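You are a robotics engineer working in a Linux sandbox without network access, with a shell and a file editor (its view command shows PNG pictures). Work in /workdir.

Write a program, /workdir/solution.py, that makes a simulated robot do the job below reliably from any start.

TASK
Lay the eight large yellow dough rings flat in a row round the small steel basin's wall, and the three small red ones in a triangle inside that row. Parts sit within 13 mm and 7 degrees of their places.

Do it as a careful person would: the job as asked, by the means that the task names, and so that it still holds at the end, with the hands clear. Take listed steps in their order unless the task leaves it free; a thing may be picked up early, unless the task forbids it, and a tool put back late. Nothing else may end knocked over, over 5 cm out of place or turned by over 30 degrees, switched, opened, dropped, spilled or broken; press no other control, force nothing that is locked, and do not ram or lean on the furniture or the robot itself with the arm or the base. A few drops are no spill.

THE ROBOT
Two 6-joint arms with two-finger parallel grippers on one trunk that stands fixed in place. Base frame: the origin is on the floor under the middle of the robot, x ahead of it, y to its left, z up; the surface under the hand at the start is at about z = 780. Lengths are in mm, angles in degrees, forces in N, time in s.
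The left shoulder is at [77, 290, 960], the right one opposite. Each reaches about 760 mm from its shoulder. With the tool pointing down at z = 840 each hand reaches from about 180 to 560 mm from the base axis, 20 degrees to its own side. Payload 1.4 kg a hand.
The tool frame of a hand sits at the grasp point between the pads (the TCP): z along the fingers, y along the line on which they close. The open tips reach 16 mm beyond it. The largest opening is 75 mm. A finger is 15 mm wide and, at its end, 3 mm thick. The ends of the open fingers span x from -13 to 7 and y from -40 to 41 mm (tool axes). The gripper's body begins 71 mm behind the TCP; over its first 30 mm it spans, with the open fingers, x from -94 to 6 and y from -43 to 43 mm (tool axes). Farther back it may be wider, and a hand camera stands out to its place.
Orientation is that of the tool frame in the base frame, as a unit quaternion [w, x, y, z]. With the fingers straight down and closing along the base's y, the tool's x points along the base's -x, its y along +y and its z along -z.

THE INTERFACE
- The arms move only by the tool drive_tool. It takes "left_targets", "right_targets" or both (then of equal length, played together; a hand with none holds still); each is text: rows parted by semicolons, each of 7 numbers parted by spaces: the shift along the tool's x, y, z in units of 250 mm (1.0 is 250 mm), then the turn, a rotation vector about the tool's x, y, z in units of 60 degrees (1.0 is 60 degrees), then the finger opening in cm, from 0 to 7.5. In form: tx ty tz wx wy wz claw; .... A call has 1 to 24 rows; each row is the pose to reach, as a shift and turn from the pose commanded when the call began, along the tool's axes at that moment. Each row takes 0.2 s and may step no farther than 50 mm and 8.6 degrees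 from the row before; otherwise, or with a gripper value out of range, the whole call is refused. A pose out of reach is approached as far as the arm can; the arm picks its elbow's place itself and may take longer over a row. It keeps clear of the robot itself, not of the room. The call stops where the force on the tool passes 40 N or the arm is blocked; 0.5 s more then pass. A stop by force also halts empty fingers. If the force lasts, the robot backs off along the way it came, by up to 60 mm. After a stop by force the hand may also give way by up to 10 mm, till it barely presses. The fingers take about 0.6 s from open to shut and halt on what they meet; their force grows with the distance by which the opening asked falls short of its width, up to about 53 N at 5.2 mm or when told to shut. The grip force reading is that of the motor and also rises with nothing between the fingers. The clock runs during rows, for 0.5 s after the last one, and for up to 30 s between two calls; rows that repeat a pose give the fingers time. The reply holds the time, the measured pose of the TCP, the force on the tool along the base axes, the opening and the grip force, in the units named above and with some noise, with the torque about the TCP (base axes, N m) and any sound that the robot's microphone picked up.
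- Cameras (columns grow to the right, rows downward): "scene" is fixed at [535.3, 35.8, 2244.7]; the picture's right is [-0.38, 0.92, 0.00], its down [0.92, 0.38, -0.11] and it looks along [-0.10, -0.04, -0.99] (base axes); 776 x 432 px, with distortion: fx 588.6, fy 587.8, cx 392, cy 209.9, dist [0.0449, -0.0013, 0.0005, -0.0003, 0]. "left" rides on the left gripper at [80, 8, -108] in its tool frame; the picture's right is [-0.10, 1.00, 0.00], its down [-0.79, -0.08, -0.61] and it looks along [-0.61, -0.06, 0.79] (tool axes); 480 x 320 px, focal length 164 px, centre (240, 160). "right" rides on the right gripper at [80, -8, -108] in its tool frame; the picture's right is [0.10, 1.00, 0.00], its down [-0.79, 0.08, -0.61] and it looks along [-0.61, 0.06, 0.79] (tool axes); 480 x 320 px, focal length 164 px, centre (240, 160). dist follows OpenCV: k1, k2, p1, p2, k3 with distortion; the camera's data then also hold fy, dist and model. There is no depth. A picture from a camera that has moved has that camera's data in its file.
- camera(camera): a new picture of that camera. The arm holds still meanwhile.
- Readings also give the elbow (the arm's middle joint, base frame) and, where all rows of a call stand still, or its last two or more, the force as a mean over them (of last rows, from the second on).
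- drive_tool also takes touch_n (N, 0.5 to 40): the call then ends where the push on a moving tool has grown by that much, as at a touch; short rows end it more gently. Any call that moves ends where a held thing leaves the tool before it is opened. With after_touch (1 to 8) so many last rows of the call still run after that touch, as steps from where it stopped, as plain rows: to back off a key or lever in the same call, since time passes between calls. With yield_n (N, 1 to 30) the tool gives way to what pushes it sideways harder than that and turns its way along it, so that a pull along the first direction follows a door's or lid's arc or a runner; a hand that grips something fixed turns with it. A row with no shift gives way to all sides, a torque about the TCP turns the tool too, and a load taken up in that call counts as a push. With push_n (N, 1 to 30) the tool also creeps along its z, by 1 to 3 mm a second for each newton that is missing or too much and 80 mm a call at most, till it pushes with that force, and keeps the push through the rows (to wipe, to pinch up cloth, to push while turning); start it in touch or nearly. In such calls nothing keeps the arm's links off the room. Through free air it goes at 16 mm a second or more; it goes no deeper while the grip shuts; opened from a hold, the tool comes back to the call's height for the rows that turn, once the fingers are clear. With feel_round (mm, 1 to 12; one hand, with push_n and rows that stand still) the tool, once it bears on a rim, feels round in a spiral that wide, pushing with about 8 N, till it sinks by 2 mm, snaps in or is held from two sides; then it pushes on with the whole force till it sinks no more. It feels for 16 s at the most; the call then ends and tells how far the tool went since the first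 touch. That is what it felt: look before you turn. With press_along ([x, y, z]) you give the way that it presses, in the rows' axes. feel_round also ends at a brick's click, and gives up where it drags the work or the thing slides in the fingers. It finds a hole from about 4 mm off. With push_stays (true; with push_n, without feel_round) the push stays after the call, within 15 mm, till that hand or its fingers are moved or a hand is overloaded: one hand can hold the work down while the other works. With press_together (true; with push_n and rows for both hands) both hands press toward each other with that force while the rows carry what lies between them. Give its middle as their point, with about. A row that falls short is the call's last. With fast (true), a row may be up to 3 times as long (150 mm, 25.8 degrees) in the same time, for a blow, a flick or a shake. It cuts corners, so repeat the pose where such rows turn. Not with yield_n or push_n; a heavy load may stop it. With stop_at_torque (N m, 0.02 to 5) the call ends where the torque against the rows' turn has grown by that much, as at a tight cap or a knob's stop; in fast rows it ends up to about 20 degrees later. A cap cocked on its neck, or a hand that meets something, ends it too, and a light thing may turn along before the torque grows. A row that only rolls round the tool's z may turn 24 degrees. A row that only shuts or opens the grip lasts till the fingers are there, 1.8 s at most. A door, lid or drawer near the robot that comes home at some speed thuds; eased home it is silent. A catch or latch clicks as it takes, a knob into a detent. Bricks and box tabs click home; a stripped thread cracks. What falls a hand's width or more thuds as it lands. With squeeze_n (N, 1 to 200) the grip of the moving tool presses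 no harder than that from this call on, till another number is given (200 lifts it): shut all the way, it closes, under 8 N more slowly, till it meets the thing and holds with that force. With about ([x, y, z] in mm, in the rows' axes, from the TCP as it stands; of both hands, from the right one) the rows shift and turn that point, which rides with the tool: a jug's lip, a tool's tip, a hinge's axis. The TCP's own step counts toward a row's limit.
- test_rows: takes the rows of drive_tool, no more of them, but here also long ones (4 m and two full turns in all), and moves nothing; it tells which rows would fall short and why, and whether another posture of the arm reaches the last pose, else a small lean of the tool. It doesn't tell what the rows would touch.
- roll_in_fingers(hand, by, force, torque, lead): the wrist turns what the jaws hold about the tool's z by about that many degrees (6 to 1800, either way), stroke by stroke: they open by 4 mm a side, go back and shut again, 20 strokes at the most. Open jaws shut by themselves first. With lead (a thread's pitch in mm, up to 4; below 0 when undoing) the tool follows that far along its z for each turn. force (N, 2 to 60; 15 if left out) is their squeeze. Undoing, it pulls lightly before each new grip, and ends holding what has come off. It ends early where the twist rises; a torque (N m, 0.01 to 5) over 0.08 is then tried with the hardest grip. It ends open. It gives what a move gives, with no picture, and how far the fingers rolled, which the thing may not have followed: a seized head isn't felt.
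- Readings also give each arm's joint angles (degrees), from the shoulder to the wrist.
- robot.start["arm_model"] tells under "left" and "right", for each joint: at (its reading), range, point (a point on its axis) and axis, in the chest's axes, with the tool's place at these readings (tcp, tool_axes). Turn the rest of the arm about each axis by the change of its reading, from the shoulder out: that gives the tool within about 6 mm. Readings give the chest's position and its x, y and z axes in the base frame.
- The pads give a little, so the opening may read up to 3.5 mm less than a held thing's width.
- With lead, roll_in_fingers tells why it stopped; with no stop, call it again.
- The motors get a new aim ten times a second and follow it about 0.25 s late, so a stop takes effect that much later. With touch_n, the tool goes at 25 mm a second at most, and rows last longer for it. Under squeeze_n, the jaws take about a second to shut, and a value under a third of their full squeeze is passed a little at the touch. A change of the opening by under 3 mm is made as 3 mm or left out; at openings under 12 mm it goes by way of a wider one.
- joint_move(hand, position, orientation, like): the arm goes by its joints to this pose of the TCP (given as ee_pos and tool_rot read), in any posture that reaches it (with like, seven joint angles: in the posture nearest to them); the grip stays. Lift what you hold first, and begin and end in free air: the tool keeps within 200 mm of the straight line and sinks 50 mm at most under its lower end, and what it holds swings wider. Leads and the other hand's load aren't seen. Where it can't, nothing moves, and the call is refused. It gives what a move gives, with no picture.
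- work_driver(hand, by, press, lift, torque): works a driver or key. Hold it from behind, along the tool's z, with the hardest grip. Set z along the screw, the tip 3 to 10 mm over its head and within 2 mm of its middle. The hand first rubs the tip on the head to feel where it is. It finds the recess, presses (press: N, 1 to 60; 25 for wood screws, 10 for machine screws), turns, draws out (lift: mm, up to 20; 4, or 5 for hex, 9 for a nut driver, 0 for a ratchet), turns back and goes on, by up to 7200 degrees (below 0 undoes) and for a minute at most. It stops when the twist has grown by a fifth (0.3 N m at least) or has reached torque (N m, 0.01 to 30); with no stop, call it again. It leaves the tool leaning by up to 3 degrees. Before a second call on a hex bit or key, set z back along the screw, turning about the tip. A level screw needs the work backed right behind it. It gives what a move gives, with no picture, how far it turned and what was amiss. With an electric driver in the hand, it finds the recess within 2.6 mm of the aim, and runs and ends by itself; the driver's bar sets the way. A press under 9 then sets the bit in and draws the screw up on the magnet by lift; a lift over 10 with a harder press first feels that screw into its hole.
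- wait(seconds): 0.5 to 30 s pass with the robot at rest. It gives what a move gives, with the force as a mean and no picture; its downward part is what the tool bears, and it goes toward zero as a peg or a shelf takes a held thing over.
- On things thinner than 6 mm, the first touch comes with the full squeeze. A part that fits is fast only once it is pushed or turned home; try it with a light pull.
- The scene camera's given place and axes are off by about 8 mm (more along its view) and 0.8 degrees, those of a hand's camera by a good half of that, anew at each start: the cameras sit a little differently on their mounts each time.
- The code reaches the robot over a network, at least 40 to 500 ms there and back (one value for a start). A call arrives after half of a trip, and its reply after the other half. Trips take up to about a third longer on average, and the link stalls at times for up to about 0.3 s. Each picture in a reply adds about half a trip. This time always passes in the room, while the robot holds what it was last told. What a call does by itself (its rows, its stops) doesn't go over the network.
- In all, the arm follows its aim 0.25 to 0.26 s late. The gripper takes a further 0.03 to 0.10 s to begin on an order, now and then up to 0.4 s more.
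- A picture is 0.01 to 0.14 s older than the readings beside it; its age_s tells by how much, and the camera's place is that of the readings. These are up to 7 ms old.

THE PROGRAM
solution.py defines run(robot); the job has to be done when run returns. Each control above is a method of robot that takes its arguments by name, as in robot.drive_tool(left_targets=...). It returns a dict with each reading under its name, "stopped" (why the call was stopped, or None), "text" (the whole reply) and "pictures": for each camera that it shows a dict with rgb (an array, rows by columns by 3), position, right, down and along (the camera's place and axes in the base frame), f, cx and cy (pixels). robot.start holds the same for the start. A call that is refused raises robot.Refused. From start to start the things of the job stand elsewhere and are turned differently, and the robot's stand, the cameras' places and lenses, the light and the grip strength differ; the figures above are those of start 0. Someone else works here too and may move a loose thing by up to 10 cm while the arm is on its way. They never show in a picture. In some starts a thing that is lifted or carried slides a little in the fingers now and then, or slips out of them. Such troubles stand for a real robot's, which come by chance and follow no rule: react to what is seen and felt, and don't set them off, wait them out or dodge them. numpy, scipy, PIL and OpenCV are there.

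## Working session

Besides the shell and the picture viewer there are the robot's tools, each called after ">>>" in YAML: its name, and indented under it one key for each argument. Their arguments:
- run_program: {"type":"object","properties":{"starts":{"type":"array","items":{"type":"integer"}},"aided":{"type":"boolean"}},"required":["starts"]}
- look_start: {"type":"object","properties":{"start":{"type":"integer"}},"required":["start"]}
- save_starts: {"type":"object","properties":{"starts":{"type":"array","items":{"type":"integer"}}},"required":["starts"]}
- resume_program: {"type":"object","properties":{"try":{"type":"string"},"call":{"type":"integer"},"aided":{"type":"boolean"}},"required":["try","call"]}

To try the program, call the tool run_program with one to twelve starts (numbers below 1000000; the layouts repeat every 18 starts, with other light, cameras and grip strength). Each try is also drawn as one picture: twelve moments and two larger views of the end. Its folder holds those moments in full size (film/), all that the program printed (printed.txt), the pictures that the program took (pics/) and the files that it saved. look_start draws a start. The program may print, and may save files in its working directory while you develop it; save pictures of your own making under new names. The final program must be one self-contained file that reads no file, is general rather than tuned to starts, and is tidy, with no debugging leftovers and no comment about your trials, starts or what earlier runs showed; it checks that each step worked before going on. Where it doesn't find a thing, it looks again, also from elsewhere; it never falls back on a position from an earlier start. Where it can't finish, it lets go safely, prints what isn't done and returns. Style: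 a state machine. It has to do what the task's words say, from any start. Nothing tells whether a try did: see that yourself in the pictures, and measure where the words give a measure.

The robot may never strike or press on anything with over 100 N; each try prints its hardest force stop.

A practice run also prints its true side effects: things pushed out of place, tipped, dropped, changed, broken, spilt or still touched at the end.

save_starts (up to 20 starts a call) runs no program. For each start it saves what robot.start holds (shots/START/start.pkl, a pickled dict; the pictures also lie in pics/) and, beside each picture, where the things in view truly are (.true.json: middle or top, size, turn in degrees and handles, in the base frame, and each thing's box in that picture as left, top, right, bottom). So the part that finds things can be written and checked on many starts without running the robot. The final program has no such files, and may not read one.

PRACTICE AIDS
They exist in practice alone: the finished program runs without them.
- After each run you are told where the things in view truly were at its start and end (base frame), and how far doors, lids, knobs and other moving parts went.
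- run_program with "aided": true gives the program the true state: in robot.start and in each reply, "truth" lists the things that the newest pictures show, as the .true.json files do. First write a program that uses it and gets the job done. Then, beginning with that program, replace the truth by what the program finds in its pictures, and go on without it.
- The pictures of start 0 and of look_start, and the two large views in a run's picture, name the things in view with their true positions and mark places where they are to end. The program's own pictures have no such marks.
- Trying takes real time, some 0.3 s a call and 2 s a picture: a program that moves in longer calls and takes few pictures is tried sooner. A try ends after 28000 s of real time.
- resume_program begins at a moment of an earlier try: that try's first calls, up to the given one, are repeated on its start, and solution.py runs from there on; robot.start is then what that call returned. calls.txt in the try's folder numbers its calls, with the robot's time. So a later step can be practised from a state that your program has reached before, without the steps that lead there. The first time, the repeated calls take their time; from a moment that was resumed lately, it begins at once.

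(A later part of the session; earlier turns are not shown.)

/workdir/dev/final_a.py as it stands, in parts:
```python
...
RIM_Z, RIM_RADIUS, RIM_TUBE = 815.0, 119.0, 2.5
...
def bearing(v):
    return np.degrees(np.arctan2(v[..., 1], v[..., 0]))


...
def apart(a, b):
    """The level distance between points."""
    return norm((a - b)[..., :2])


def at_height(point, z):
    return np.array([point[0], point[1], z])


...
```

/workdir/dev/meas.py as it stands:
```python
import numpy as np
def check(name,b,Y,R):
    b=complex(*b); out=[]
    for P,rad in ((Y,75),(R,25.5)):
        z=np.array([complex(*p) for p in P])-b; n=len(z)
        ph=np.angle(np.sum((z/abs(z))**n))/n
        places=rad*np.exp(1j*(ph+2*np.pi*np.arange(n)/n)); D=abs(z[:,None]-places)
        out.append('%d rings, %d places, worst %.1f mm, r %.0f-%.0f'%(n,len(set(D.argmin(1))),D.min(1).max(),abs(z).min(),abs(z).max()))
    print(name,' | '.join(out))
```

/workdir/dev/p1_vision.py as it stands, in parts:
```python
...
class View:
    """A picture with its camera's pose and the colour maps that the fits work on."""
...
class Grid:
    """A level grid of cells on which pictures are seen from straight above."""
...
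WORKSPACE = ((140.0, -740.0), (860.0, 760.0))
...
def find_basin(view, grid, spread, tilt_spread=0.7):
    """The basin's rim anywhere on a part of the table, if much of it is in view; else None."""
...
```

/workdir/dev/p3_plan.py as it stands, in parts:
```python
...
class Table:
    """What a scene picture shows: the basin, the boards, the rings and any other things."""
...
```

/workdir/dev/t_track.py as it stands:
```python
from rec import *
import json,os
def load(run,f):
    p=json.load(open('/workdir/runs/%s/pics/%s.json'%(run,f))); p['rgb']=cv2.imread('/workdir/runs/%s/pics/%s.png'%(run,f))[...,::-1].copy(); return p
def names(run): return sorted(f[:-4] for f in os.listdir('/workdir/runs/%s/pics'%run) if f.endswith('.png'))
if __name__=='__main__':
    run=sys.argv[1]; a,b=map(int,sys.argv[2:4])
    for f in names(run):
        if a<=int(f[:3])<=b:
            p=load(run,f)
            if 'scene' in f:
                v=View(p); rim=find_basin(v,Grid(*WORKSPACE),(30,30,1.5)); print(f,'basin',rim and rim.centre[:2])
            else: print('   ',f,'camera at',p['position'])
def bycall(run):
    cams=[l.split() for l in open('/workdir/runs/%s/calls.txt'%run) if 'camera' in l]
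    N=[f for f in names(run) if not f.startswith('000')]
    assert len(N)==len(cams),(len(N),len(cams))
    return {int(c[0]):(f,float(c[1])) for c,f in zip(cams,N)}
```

```bash
cd /workdir/dev && export OMP_NUM_THREADS=1 && python - <<'E'
from meas import *
D={1020:((578,-160),[(565,-87),(623,-98),(632,-205),(653,-149),(530,-220),(583,-235),(503,-173),(516,-116)],[(603,-162),(566,-139),(567,-179)]),
1021:((398,-2),[(401,74),(445,-53),(469,-1),(452,52),(323,0),(346,51),(346,-53),(395,-78)],[(383,-24),(386,22),(423,-5)]),
1022:((446,-49),[(396,-107),(498,4),(447,27),(522,-52),(393,4),(372,-57),(447,-124),(500,-102)],[(472,-48),(435,-70),(435,-30)]),
1023:((498,-145),[(494,-69),(500,-221),(551,-90),(570,-145),(422,-145),(445,-198),(443,-92),(548,-196)],[(483,-170),(519,-145),(484,-120)]),
1024:((458,-149),[(403,-96),(456,-225),(507,-204),(533,-147),(456,-72),(384,-144),(404,-202),(512,-98)],[(482,-148),(444,-170),(446,-125)]),
1025:((356,-152),[(304,-100),(283,-152),(304,-207),(432,-157),(413,-100),(361,-77),(353,-228),(408,-208)],[(343,-130),(342,-174),(382,-153)]),
1026:((525,-124),[(518,-49),(468,-74),(577,-180),(595,-126),(575,-75),(474,-179),(523,-200),(455,-126)],[(515,-102),(514,-146),(547,-124)]),
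1027:((639,-56),[(642,-133),(636,20),(694,-108),(716,-54),(565,-59),(693,-3),(588,-112),(587,-1)],[(623,-37),(666,-59),(623,-80)]),
1028:((562,-151),[(514,-94),(554,-227),(619,-101),(637,-154),(564,-76),(491,-144),(505,-200),(608,-206)],[(554,-132),(587,-149),(545,-174)]),
1034:((567,-132),[(564,-61),(560,-209),(616,-191),(643,-133),(493,-132),(510,-184),(511,-82),(620,-84)],[(591,-132),(554,-156),(557,-114)]),
1035:((523,-152),[(524,-227),(576,-204),(577,-101),(598,-153),(527,-78),(472,-205),(470,-99),(451,-152)],[(548,-152),(512,-131),(510,-176)]),
1038:((580,-161),[(620,-221),(593,-86),(651,-176),(641,-118),(540,-97),(561,-232),(517,-198),(506,-143)],[(600,-167),(575,-132),(561,-177)])}
for k,v in D.items(): check(k,*v)
from t_track import *
run='055_start1038'; M=bycall(run)
for c,(f,t) in M.items():
    if 'scene' in f:
        v=View(load(run,f)); rim=find_basin(v,Grid(*WORKSPACE),(30,30,1.5)); T=Table(v,at_height(rim.centre,RIM_Z),[])
        print(c,t,rim.centre[:2],len(T.rings),' '.join('%s%.0f/%.0f'%(r.kind[0],apart(r.centre,T.basin),bearing(r.centre-T.basin)) for r in sorted(T.rings,key=lambda r:bearing(r.centre-T.basin)) if apart(r.centre,T.basin)<150))
E
```

```text
1020 8 rings, 8 places, worst 5.8 mm, r 70-77 | 3 rings, 3 places, worst 3.6 mm, r 22-25
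1021 8 rings, 8 places, worst 5.9 mm, r 69-76 | 3 rings, 3 places, worst 1.5 mm, r 25-27
1022 8 rings, 8 places, worst 6.6 mm, r 74-77 | 3 rings, 3 places, worst 3.6 mm, r 22-26
1023 8 rings, 8 places, worst 4.0 mm, r 71-76 | 3 rings, 3 places, worst 4.5 mm, r 21-29
1024 8 rings, 8 places, worst 4.0 mm, r 74-77 | 3 rings, 3 places, worst 2.3 mm, r 24-27
1025 8 rings, 8 places, worst 4.3 mm, r 73-77 | 3 rings, 3 places, worst 0.9 mm, r 26-26
1026 8 rings, 8 places, worst 5.9 mm, r 70-76 | 3 rings, 3 places, worst 3.5 mm, r 22-25
1027 8 rings, 8 places, worst 3.9 mm, r 74-77 | 3 rings, 3 places, worst 4.5 mm, r 25-29
1028 8 rings, 8 places, worst 4.1 mm, r 71-76 | 3 rings, 3 places, worst 5.2 mm, r 21-29
1034 8 rings, 8 places, worst 6.3 mm, r 71-77 | 3 rings, 3 places, worst 4.9 mm, r 21-27
1035 8 rings, 8 places, worst 3.6 mm, r 72-75 | 3 rings, 3 places, worst 2.0 mm, r 24-27
1038 8 rings, 8 places, worst 3.7 mm, r 72-76 | 3 rings, 3 places, worst 4.7 mm, r 21-29
5 9.3 [ 590.4 -154.9] 11 
69 134.0 [ 590.4 -155. ] 11 
81 164.1 [ 529.2 -185.4] 11 
90 186.9 [ 529.2 -185.3] 11 
118 235.7 [ 529.2 -185.3] 11 y73/1
147 285.9 [ 529.2 -185.3] 11 y73/1
176 336.4 [ 529.3 -185.4] 11 y73/-46 y73/1
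206 392.8 [ 529.3 -185.4] 11 y73/-46 y73/1
234 454.2 [ 528.  -189.1] 10 y73/-44 y73/2
263 503.8 [ 528.  -189.1] 10 y73/-44 y73/2
291 564.5 [ 526.9 -198.1] 11 y73/-42 y73/5 y146/97 y76/115
325 626.4 [ 526.9 -198.1] 11 y73/-42 y73/5 y75/52 y146/97
355 678.6 [ 526.9 -198.2] 11 y74/-84 y73/-41 y73/5 y75/52
365 707.3 [ 526.9 -198.2] 11 y74/-84 y73/-41 y73/5 y75/52
395 759.3 [ 526.9 -198.2] 11 y74/-84 y73/-41 y73/5 y75/52
423 808.8 [ 528.5 -212.4] 11 y74/-131 y72/-84 y72/-40 y73/6 y75/53
452 860.7 [ 528.4 -212.5] 11 y74/-131 y72/-84 y72/-40 y73/6 y75/53
482 914.4 [ 528.4 -212.5] 11 y74/-131 y72/-84 y72/-40 y73/6 y75/53 y73/96
512 967.0 [ 528.5 -212.5] 11 y74/-131 y72/-84 y72/-40 y73/6 y75/53 y73/96
536 1010.1 [ 543.9 -292.6] 11 r146/-107 y73/-104 y71/-55 y71/-10 y73/37 y75/83 y75/125
546 1037.8 [ 543.9 -292.6] 11 r146/-107 y73/-104 y71/-55 y71/-10 y73/37 y75/83 y75/125
576 1089.3 [ 543.9 -292.6] 11 y73/-148 r146/-107 y73/-104 y71/-55 y71/-10 y73/37 y75/83 y75/125
609 1152.3 [ 543.9 -292.6] 11 y73/-148 r146/-107 y73/-104 y71/-55 y71/-10 y73/37 y75/83 y75/125
642 1215.6 [ 541.6 -292.6] 11 y73/-148 r146/-106 y73/-103 y71/-54 y71/-9 y74/38 y75/83 y75/124 y75/168
652 1244.2 [ 541.6 -292.6] 11 y73/-148 r146/-106 y73/-103 y71/-54 y71/-9 y73/38 y75/83 y75/124 y75/168
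682 1297.6 [ 541.6 -292.6] 11 y73/-148 y73/-103 y71/-54 r20/-16 y71/-9 y74/38 y75/83 y75/124 y75/168
710 1347.3 [ 541.6 -292.5] 11 y73/-148 r25/-138 y73/-103 y71/-54 r20/-16 y71/-9 y74/38 y75/83 y75/124 y75/168
741 1403.5 [ 541.5 -292.5] 11 y73/-148 r25/-138 y73/-103 y71/-54 r20/-16 y71/-9 y74/38 y75/83 r30/103 y75/124 y75/168
753 1440.0 [ 593.3 -153.3] 11 y73/-150 r25/-140 y73/-106 y71/-56 r20/-19 y71/-12 y74/36 y75/81 r30/101 y75/122 y75/166
```

View /workdir/runs/055_start1038/film.png

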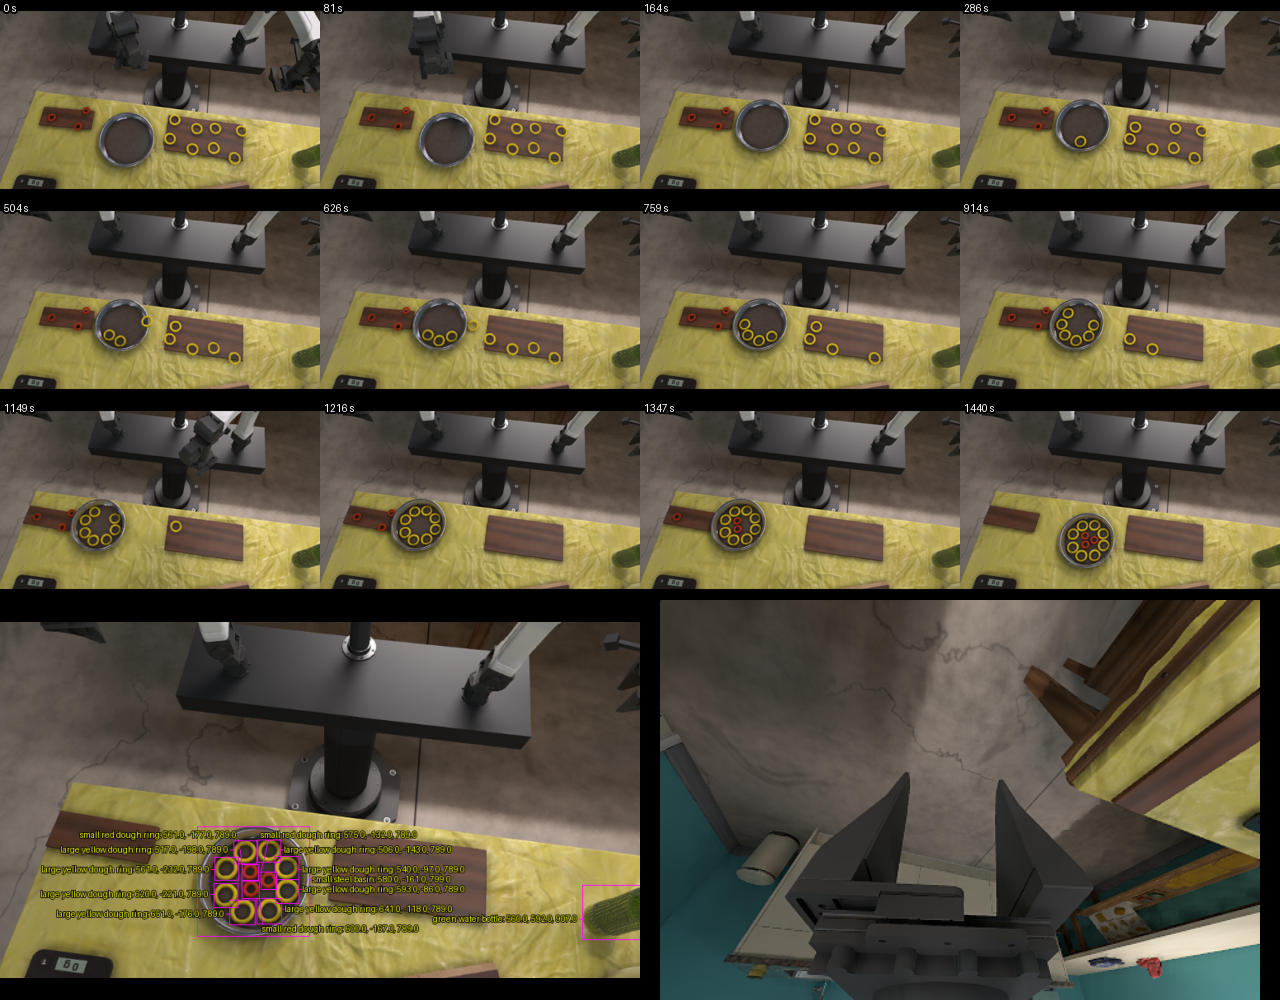

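```bash
cd /workdir; ls; ls dev; ls runs/055_start1038 | head; cat dev/t_track.py; cat runs/055_start1038/printed.txt | head -150
```

```text
__pycache__
dev
pics
runs
shots
solution.py
start0
a.py
an_aim.py
an_block.py
an_body.py
an_body2.py
an_body3.py
an_close.py
an_drift.py
an_drift2.py
an_grip.py
an_lag.py
an_lag2.py
an_lag3.py
an_model.py
an_pinch.py
an_pnp.py
an_reset.py
an_stroke.py
an_touch.py
an_zero.py
arm0.py
arm1.py
build.sh
calib0.py
calib1.py
ex_pnp.py
ex_rec.py
ex_rim.py
exp1.py
exp2.py
exp3.py
exp4.py
exp5.py
exp6.py
fails.py
final_a.py
kin.py
lagstat.py
meas.py
mkreplay.py
mont.py
old
p0_head.py
p1_vision.py
p2_arm.py
p3_plan.py
p4_job.py
p5_dbg.py
parked.pkl
rec.py
replay.py
show.py
slots
summ.py
t_251.py
t_board.py
t_bottle.py
t_cal0.py
t_cal1.py
t_cal2.py
t_cal3.py
t_col.py
t_cover.py
t_det.py
t_det2.py
t_finger.py
t_glare.py
t_held.py
t_held2.py
t_home.py
t_kin.py
t_lean.py
t_low.py
t_low2.py
t_low3.py
t_low4.py
t_low5.py
t_mc.py
t_mc2.py
t_mc3.py
t_pitch.py
t_plan.py
t_plan2.py
t_reach.py
t_red.py
t_rim.py
t_rim2.py
t_rim3.py
t_scene.py
t_stack.py
t_table.py
t_tmp.py
t_track.py
v_det.py
v_edge.py
v_hand.py
v_look.py
v_mask.py
v_rim.py
v_scene.py
vis0.py
x_close.py
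x_red.py
x_step.py
xb_head.py
xc_head.py
calls.txt
film
film.png
pics
printed.txt
solution.py
from rec import *
import json,os
def load(run,f):
    p=json.load(open('/workdir/runs/%s/pics/%s.json'%(run,f))); p['rgb']=cv2.imread('/workdir/runs/%s/pics/%s.png'%(run,f))[...,::-1].copy(); return p
def names(run): return sorted(f[:-4] for f in os.listdir('/workdir/runs/%s/pics'%run) if f.endswith('.png'))
if __name__=='__main__':
    run=sys.argv[1]; a,b=map(int,sys.argv[2:4])
    for f in names(run):
        if a<=int(f[:3])<=b:
            p=load(run,f)
            if 'scene' in f:
                v=View(p); rim=find_basin(v,Grid(*WORKSPACE),(30,30,1.5)); print(f,'basin',rim and rim.centre[:2])
            else: print('   ',f,'camera at',p['position'])
def bycall(run):
    cams=[l.split() for l in open('/workdir/runs/%s/calls.txt'%run) if 'camera' in l]
    N=[f for f in names(run) if not f.startswith('000')]
    assert len(N)==len(cams),(len(N),len(cams))
    return {int(c[0]):(f,float(c[1])) for c,f in zip(cams,N)}
A yellow ring seems to have left the fingers.
A yellow ring seems to have left the fingers.
A yellow ring seems to have left the fingers.
All rings lie in their places.
```

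```bash
cd /workdir; sed -n 1,420p solution.py
```

```text
"""Lay eight yellow dough rings round the basin's wall and three red ones inside them.

The job is a state machine that looks afresh before every transfer:

    SURVEY -> CALIBRATE -> SURVEY -> DECIDE -> APPROACH -> GRASP -> CARRY -> LAY
           -> SURVEY -> DECIDE -> ... -> SURVEY -> DECIDE -> FINISH

DECIDE may also call for SLIDE, which moves the basin into reach or out of a ring's way
and back again at the end, for INSPECT, which checks doubtful rings from close by, or for
SEARCH, which looks for rings that the scene camera doesn't show.  RECOVER follows any stop.

The scene camera tells what lies where; the hand cameras guide each grasp and each
setting down.  A ring is held across its width, too lightly to dent it.  Where the hand
that reaches a ring does not reach its place, it lays it down within reach of the other.

Lengths are in mm and angles in degrees, in the base frame unless said otherwise.
"""
from collections import Counter
from contextlib import suppress
from copy import copy
from dataclasses import dataclass, field, replace
from enum import Enum

import cv2
import numpy as np
from scipy import ndimage
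from scipy.optimize import least_squares
from scipy.spatial.transform import Rotation

# The things of the job.
TABLE_Z = 780.0
BOARD_Z = 792.0
FLOOR_Z = 784.0                               # the basin's floor
FLOOR_RADIUS = 103.0
RIM_Z, RIM_RADIUS, RIM_TUBE = 815.0, 119.0, 2.5
TUBE = 5.0                                    # radius of the strand of dough
RADIUS = {"yellow": 21.7, "red": 13.7}        # of the circle that the strand follows
COUNT = {"yellow": 8, "red": 3}
PATTERN = {"yellow": 75.0, "red": 25.5}       # from the basin's middle to the rings' middles
GRIP = {"yellow": 50.3, "red": 35.3}          # the opening that holds a ring with about 1 N
FLAT = {"yellow": 10.0, "red": 16.0}          # a ring that seems to lean less than this lies flat
TOLERANCE = 8.0                               # a ring farther than this from its place is laid anew

# The hand, in its tool frame.
TIP_Z = 16.0
FINGER_Z = np.r_[TIP_Z:-25:-4, -32, -42, -52]                 # where a finger's sections are taken
FINGER_BACK = np.minimum(-2.5 - 1.05 * (TIP_Z - FINGER_Z), -5)
FINGER_FRONT = np.minimum(5 + 0.4 * (TIP_Z - FINGER_Z), 7)
FINGER_THICKNESS = np.interp(FINGER_Z, [-52, -37, -22, -11, 16], [24, 15, 7.5, 5.5, 3])
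FINGERTIP = np.array([3.5, 1.7, TIP_Z])       # the corner that the camera sees; y from the pad
PINCH_X = -1.0                                # where the pads meet a ring
BODY = ((-94, 7), (-43, 43), (-110, -71))
WRIST = ((-90, 0), (-45, 45), (-200, -150))
CAMERA = ((62, 98), (-23, 23), (-125, -92))

# What the robot keeps apart by itself: two balls round the hand, its mounting plate and an arm's base.
BALLS, BALL_RADII = np.array([(-18.0, 0.0, -92.0), (65.0, 0.0, -138.0)]), np.array([72.0, 32.0])
PLATE = np.array([163.0, 440.0, 871.0])       # its upper front corner
BASE_RADIUS = 55.0

UP = np.array([0.0, 0.0, 1.0])
DOWNWARD = np.diag([-1.0, 1.0, -1.0])         # the tool's axes with the fingers straight down


# ---------------------------------------------------------------------------- geometry

def norm(v):
    return np.linalg.norm(v, axis=-1)


def unit(v):
    return v / np.maximum(norm(v), 1e-9)[..., None]


def turn(vector):
    """The rotation matrices of rotation vectors (radians)."""
    return Rotation.from_rotvec(np.array(vector, float)).as_matrix()


def turn_vector(matrix):
    return Rotation.from_matrix(matrix).as_rotvec()


def about(axis, degrees):
    """Rotations by the given angles about axis 0, 1 or 2."""
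    return turn(np.multiply.outer(np.radians(degrees), np.eye(3)[axis]))


def heading(degrees):
    """Level unit vectors."""
    a = np.radians(degrees)
    return np.stack([np.cos(a), np.sin(a), np.zeros_like(a)], -1)


def bearing(v):
    return np.degrees(np.arctan2(v[..., 1], v[..., 0]))


def angle_between(a, b):
    return np.degrees(np.arccos(np.clip(np.sum(a * b, -1), -1, 1)))


def apart(a, b):
    """The level distance between points."""
    return norm((a - b)[..., :2])


def at_height(point, z):
    return np.array([point[0], point[1], z])


def spokes(normal, count):
    """Unit vectors spread evenly round a normal."""
    first = unit(np.cross(normal, [0.6, 0.8, 0.0]))
    a = np.arange(count) * 2 * np.pi / count
    return np.outer(np.cos(a), first) + np.outer(np.sin(a), np.cross(normal, first))


def corners(box):
    return np.stack(np.meshgrid(*box), -1).reshape(-1, 3).astype(float)


def lattice(box):
    """Points spread through a box."""
    return corners([np.linspace(low, high, 3) for low, high in box])


def finger(opening, side):
    """Points round one finger (side -1 or 1): six for each section, from the tip up."""
    x = np.repeat(np.linspace(FINGER_BACK, FINGER_FRONT, 3, axis=1), 2, axis=1)
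    y = side * (opening / 2 + np.outer(FINGER_THICKNESS, [0, 1] * 3))
    return np.stack(np.broadcast_arrays(x, y, FINGER_Z[:, None]), -1)


def fingertips(opening):
    return np.vstack([finger(opening, side)[0] for side in (-1, 1)])


def shrink(vector, by):
    """What is left of a vector beyond a dead zone."""
    return unit(vector) * max(norm(vector) - by, 0)


def excess(value, scale):
    """A cost that grows as the square of a positive value."""
    return (np.maximum(value, 0) / scale) ** 2


@dataclass(eq=False)
class Ring:
    kind: str
    centre: np.ndarray
    normal: np.ndarray = field(default_factory=UP.copy)
    quality: float = 0.0                      # the share of its visible outline that was found
    sightings: list = field(default_factory=list)     # (view, centre in that view)
    examined: bool = False                    # a hand camera has measured how it lies
    guessed: bool = False                     # the latest scene picture doesn't show it
    faulty: bool = False                      # it rests on another ring or on the wall
    tries: int = 0
    failed: list = field(default_factory=list)        # the camera's sides in the tries that failed

    @property
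    def radius(self):
        return RADIUS[self.kind]

    @property
    def width(self):
        return 2 * (self.radius + TUBE)

    @property
    def tilt(self):
        return float(angle_between(self.normal, UP))

    def carried(self, position, rotation):
        """From the frame of a tool at this pose to the base frame."""
        return Ring(self.kind, position + rotation @ self.centre, rotation @ self.normal)

    def in_tool(self, position, rotation):
        return self.carried(-position @ rotation, rotation.T)

    def distance(self, points):
        """From points to the ring's surface."""
        d = points - self.centre
        along = d @ self.normal
        across = np.sqrt(np.maximum(np.sum(d * d, -1) - along ** 2, 0))
        return np.hypot(across - self.radius, along) - TUBE


# ---------------------------------------------------------------------------- pictures

class View:
    """A picture with its camera's pose and the colour maps that the fits work on."""

    def __init__(self, picture):
        self.position = np.array(picture["position"], float)
        axes = np.array([picture["right"], picture["down"], picture["along"]], float).T
        self.axes = Rotation.from_matrix(axes).as_matrix()
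        self.focal = np.array([picture["f"], picture.get("fy", picture["f"])])
        self.middle = np.array([picture["cx"], picture["cy"]]) - 0.5
        self.lens = np.array(picture.get("dist", np.zeros(5)), float)
        self.rgb = cv2.GaussianBlur(picture["rgb"].astype(np.float32), (0, 0), 0.7)
        r, g, b = self.rgb.transpose(2, 0, 1)
        self.yellowness = (g - b) / (g + 25)
        self.redness = (r - g) / (r + g + 25)
        cloth = (self.yellowness > 0.27) & (abs(self.redness) < 0.09) & (g > 60)
        self.cloth, self.cloth_chroma, tinge = 0.41, 80.0, 14.0
        if cloth.sum() > 2000:
            images = (self.yellowness, g - b, r - g)
            self.cloth, self.cloth_chroma, tinge = (np.median(image[cloth]) for image in images)
        red_chroma = (r - g - tinge) / self.cloth_chroma      # unlike the redness, bright cloth doesn't swamp it
        neither_red_nor_green = np.interp(self.redness, [-0.12, -0.07, 0.18, 0.26], [0, 1, 1, 0])
        self.maps = {                         # each runs from 0 off the thing to 1 on it
            "yellow": np.clip((self.yellowness - self.cloth - 0.03) / 0.16, 0, 1) * neither_red_nor_green,
            "red": np.clip(np.maximum((self.redness - 0.26) / 0.2, (red_chroma - 0.3) / 0.5), 0, 1),
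            "steel": np.clip((self.cloth - 0.06 - self.yellowness) / (self.cloth - 0.12), 0, 1),
        }

    def project(self, points):
        local = (points - self.position) @ self.axes
        u = local[..., :2] / np.maximum(local[..., 2:], 1.0)
        if self.lens.any():
            k1, k2, p1, p2, k3 = self.lens
            x, y = u[..., 0], u[..., 1]
            r2 = x * x + y * y
            k = 1 + r2 * (k1 + r2 * (k2 + r2 * k3))
            u = np.stack([x * k + 2 * p1 * x * y + p2 * (r2 + 2 * x * x),
                          y * k + 2 * p2 * x * y + p1 * (r2 + 2 * y * y)], -1)
        return u * self.focal + self.middle

    def pixels_per_mm(self, point):
        return self.focal[0] / max((point - self.position) @ self.axes[:, 2], 20.0)

    def sample(self, image, pixels):
        """Values of an image at pixels; NaN outside the picture and where it is hidden."""
        return ndimage.map_coordinates(image, [pixels[..., 1], pixels[..., 0]], order=1, cval=np.nan)

    def hull(self, points, margin):
        """The pixels in the convex hull of these points, and within a margin round it."""
        mask = np.zeros(self.rgb.shape[:2], np.uint8)
        pixels = np.clip(self.project(points.reshape(-1, 3)), -5000, 5000)
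        cv2.fillConvexPoly(mask, cv2.convexHull(np.int32(np.round(pixels))), 1)
        return cv2.dilate(mask, np.ones((2 * margin + 1,) * 2, np.uint8)) > 0

    def hide(self, points, margin=2):
        """Leave the hull of these points out of all fits."""
        hidden = self.hull(points, margin)
        for image in self.maps.values():
            image[hidden] = np.nan

    def allow_for_glare(self, rim):
        """Inside the basin, where glare makes them pale, tell the rings by any strong colour."""
        inside = self.hull(rim + (RIM_RADIUS - 8) * spokes(UP, 36), 0)
        r, g, b = self.rgb.transpose(2, 0, 1)
        for kind, chroma in (("yellow", g - b - np.maximum(r - g - 30, 0)), ("red", r - g)):
            strong = np.clip((chroma / self.cloth_chroma - 0.4) / 0.4, 0, 1)
            self.maps[kind] = np.maximum(self.maps[kind], inside * strong)

    def unsquashed(self, centre, axis, ratio):
        """The view in which a thing that is squashed along an axis has its own shape again."""
        squash = np.eye(3) + (ratio - 1) * np.outer(axis, axis)
        view = copy(self)
        view.position, view.axes = centre + np.linalg.solve(squash, self.position - centre), squash @ self.axes
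        return view


class Grid:
    """A level grid of cells on which pictures are seen from straight above."""
    CELL = 2.0

    def __init__(self, low, high):
        self.low = np.array(low[:2], float)
        x, y = (np.arange(a, b, self.CELL) for a, b in zip(low[:2], high[:2]))
        self.xy = np.stack(np.meshgrid(x, y, indexing="ij"), -1)

    def resample(self, view, image, z):
        points = np.dstack([self.xy, np.full(self.xy.shape[:2], z)])
        return view.sample(image, view.project(points))

    def band_mean(self, values, inner, outer):
        """Round each cell: the mean of the seen values in an annulus, and the share seen."""
        n = int(outer / self.CELL) + 1
        r = self.CELL * np.hypot(*np.mgrid[-n:n + 1, -n:n + 1])
        kernel = ((r >= inner) & (r <= outer)).astype(np.float32)
        total, seen = (cv2.filter2D(a.astype(np.float32), -1, kernel / kernel.sum(),
                                    borderType=cv2.BORDER_CONSTANT)
                       for a in (np.nan_to_num(values), np.isfinite(values)))
        return total / np.maximum(seen, 0.05), seen

    def peaks(self, score, least, spacing):
        """The places of the local maxima, best first."""
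        size = 2 * int(spacing / self.CELL) + 1
        top = (score >= ndimage.maximum_filter(score, size)) & (score > least)
        return self.xy[top][np.argsort(-score[top])]

    def look_up(self, values, points):
        cell = np.round((points[..., :2] - self.low) / self.CELL).astype(int)
        cell = np.clip(cell, 0, np.array(values.shape) - 1)
        return values[cell[..., 0], cell[..., 1]]


WORKSPACE = ((140.0, -740.0), (860.0, 760.0))


def outline(eye, centre, normal, radius, tube, count):
    """Points on a torus's outer, then inner outline, with their outward and lengthwise directions."""
    out = spokes(normal, count)
    strand, along = centre + radius * out, np.cross(normal, out)
    side = unit(np.cross(strand - eye, along)) * np.sign((eye - centre) @ normal)
    return (np.vstack([strand + tube * side, strand - tube * side]),
            np.vstack([side, -side]), np.vstack([along, along]), strand)


def trace_edges(view, kind, centre, normal, reach):
    """Search up to reach pixels across a modelled outline for the edge in the picture.

    Returns the outline's points, the edge's offsets from them (pixels, outward), how a
    shift of each point changes its offset, which edges were found and which were in view.
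    """
    shape = (RIM_RADIUS, RIM_TUBE, 120) if kind == "steel" else (RADIUS[kind], TUBE, 40)
    points, outward, along, strand = outline(view.position, centre, normal, *shape)
    rays = unit(points - view.position)
    if kind == "steel":
        visible = np.arange(len(points)) < len(strand)
    else:
        visible = norm(np.cross(rays[:, None], strand - view.position)).min(1) > TUBE - 0.4
    visible &= (points - view.position) @ view.axes[:, 2] > 25
    pixels = view.project(points)
    slopes = np.stack([(view.project(points + 0.1 * e) - pixels) / 0.1 for e in np.eye(3)], -1)
    tangent = unit(np.einsum("nij,nj->ni", slopes, along))
    across = np.column_stack([tangent[:, 1], -tangent[:, 0]])
    across *= np.sign(np.einsum("ni,nij,nj->n", across, slopes, outward))[:, None]

    steps = np.arange(-reach - 1.5, reach + 1.6, 0.5)
    profile = view.sample(view.maps[kind], pixels[:, None] + steps[:, None] * across[:, None])
    visible &= np.isfinite(profile[:, abs(steps) < 1.6]).all(1)
    fall = np.nan_to_num(profile[:, :-4] - profile[:, 4:])
    steps = steps[2:-2]
    best = np.argmax((fall * (1 - 0.3 * (steps / reach) ** 2))[:, 1:-1], 1) + 1
    a, b, c = (fall[np.arange(len(fall)), best + i] for i in (-1, 0, 1))
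    found = visible & (b > 0.25)
    if kind != "steel":                       # against its own colour a ring shows no edge
        visible &= found | (profile < 0.6).any(1)
    offsets = steps[best] + np.clip(0.25 * (a - c) / np.minimum(a - 2 * b + c, -1e-3), -0.75, 0.75)
    return points, offsets, np.einsum("ni,nij->nj", across, slopes), found, visible


def fit_outline(kind, sightings, normal, spread, tilt_spread, capture=4.0):
    """Fit one normal, and a centre for each (view, centre) sighting, to the edges seen.

    spread (mm; along x, y, z) and tilt_spread tell how well the guess is known, capture
    how far off its outline may be.  Returns the centres, the normal, and for each
    sighting the share of the visible outline that fits and the share that is visible.
    """
    views = [view for view, _ in sightings]
    guess = np.array([centre for _, centre in sightings], float)
    centres, first_normal, count = guess.copy(), normal, len(views)
    swell = np.zeros(count)                   # blur makes an outline seem wider, in pixels
    stiffness = np.r_[np.tile(np.r_[1 / np.asarray(spread, float), 2.0], count),
                      np.full(3, 1 / np.radians(tilt_spread))] ** 2
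    for part in (1.0, 0.8, 0.6, 0.4, 0.3, 0.3, 0.3):
        error = np.r_[np.column_stack([guess - centres, -swell]).ravel(), np.cross(normal, first_normal)]
        matrix, pull = np.diag(stiffness), stiffness * error
        quality, seen = [], []
        for i, view in enumerate(views):
            scale = view.pixels_per_mm(centres[i])
            reach = max(1.5, np.ceil(2 * part * capture * scale) / 2)
            points, offsets, slopes, found, visible = trace_edges(view, kind, centres[i], normal, reach)
            misfit = offsets - swell[i]
            rows = np.zeros((len(points), len(pull)))
            rows[:, 4 * i:4 * i + 3], rows[:, 4 * i + 3] = slopes, 1.0
            rows[:, -3:] = np.cross(points - centres[i], slopes)
            weights = found / (1 + (misfit / (0.35 * reach)) ** 2)
            matrix += rows.T @ (rows * weights[:, None])
            pull += rows.T @ (misfit * weights)
            fits = found * np.exp(-(misfit / (0.6 + 0.4 * scale)) ** 2)
            quality.append(fits.sum() / max(visible.sum(), 1))
            seen.append(visible.mean() * (2 if kind == "steel" else 1))
        step = np.linalg.solve(matrix, pull)
        centres += step[:-3].reshape(count, 4)[:, :3]
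        swell += step[3:-3:4]
        normal = turn(step[-3:]) @ normal
    return centres, normal, quality, seen


def leanings(normal):
    """A normal and others that lean from it by up to 45 degrees."""
    leant = [np.cos(a) * normal + np.sin(a) * spokes(normal, n)
             for a, n in ((np.radians(15), 6), (np.radians(30), 10), (np.radians(45), 14))]
    return np.vstack([normal, *leant])


def likely_poses(view, kind, centre, normal, search):
    """Coarse search round a guess: the best few (centre, normal) with unlike normals."""
    steps = np.linspace(-search, search, 2 * int(search / 2.5) + 1)
    axes = spokes(normal, 4)[:2]
    shifts = np.stack(np.meshgrid(steps, steps), -1).reshape(-1, 2) @ axes
    moved = (view.project(centre + shifts) - view.project(centre))[:, None]
    poses = []
    for leant in leanings(normal):
        flanks, _, _, strand = outline(view.position, centre, leant, RADIUS[kind], TUBE + 4, 20)
        values = view.sample(view.maps[kind], view.project(np.vstack([strand, flanks])) + moved)
        on, outside, inside = np.split(values, 3, axis=1)
        contrast = on - 0.4 * outside - 0.6 * inside
        score = np.nansum(contrast, 1) / np.maximum(np.isfinite(contrast).sum(1), 11)
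        poses.append((score.max(), centre + shifts[np.argmax(score)], leant))
    poses.sort(key=lambda pose: -pose[0])
    chosen = []
    for score, place, leant in poses:
        if score > max(0.2, 0.7 * poses[0][0]) and all(angle_between(leant, n) > 25 for _, n in chosen):
            chosen.append((place, leant))
    return chosen[:3]


def locate_ring(view, guess, search, spread, tilt_spread):
    """The ring near a guess, fitted to this view and to the guess's earlier sightings, or None."""
    best, best_score = None, 0.0
    for centre, normal in likely_poses(view, guess.kind, guess.centre, guess.normal, search):
        sightings = [(view, centre)] + guess.sightings
        centres, normal, quality, seen = fit_outline(guess.kind, sightings, normal, spread, tilt_spread)
        turned = angle_between(normal, guess.normal)      # one view fits two ways of leaning alike
```

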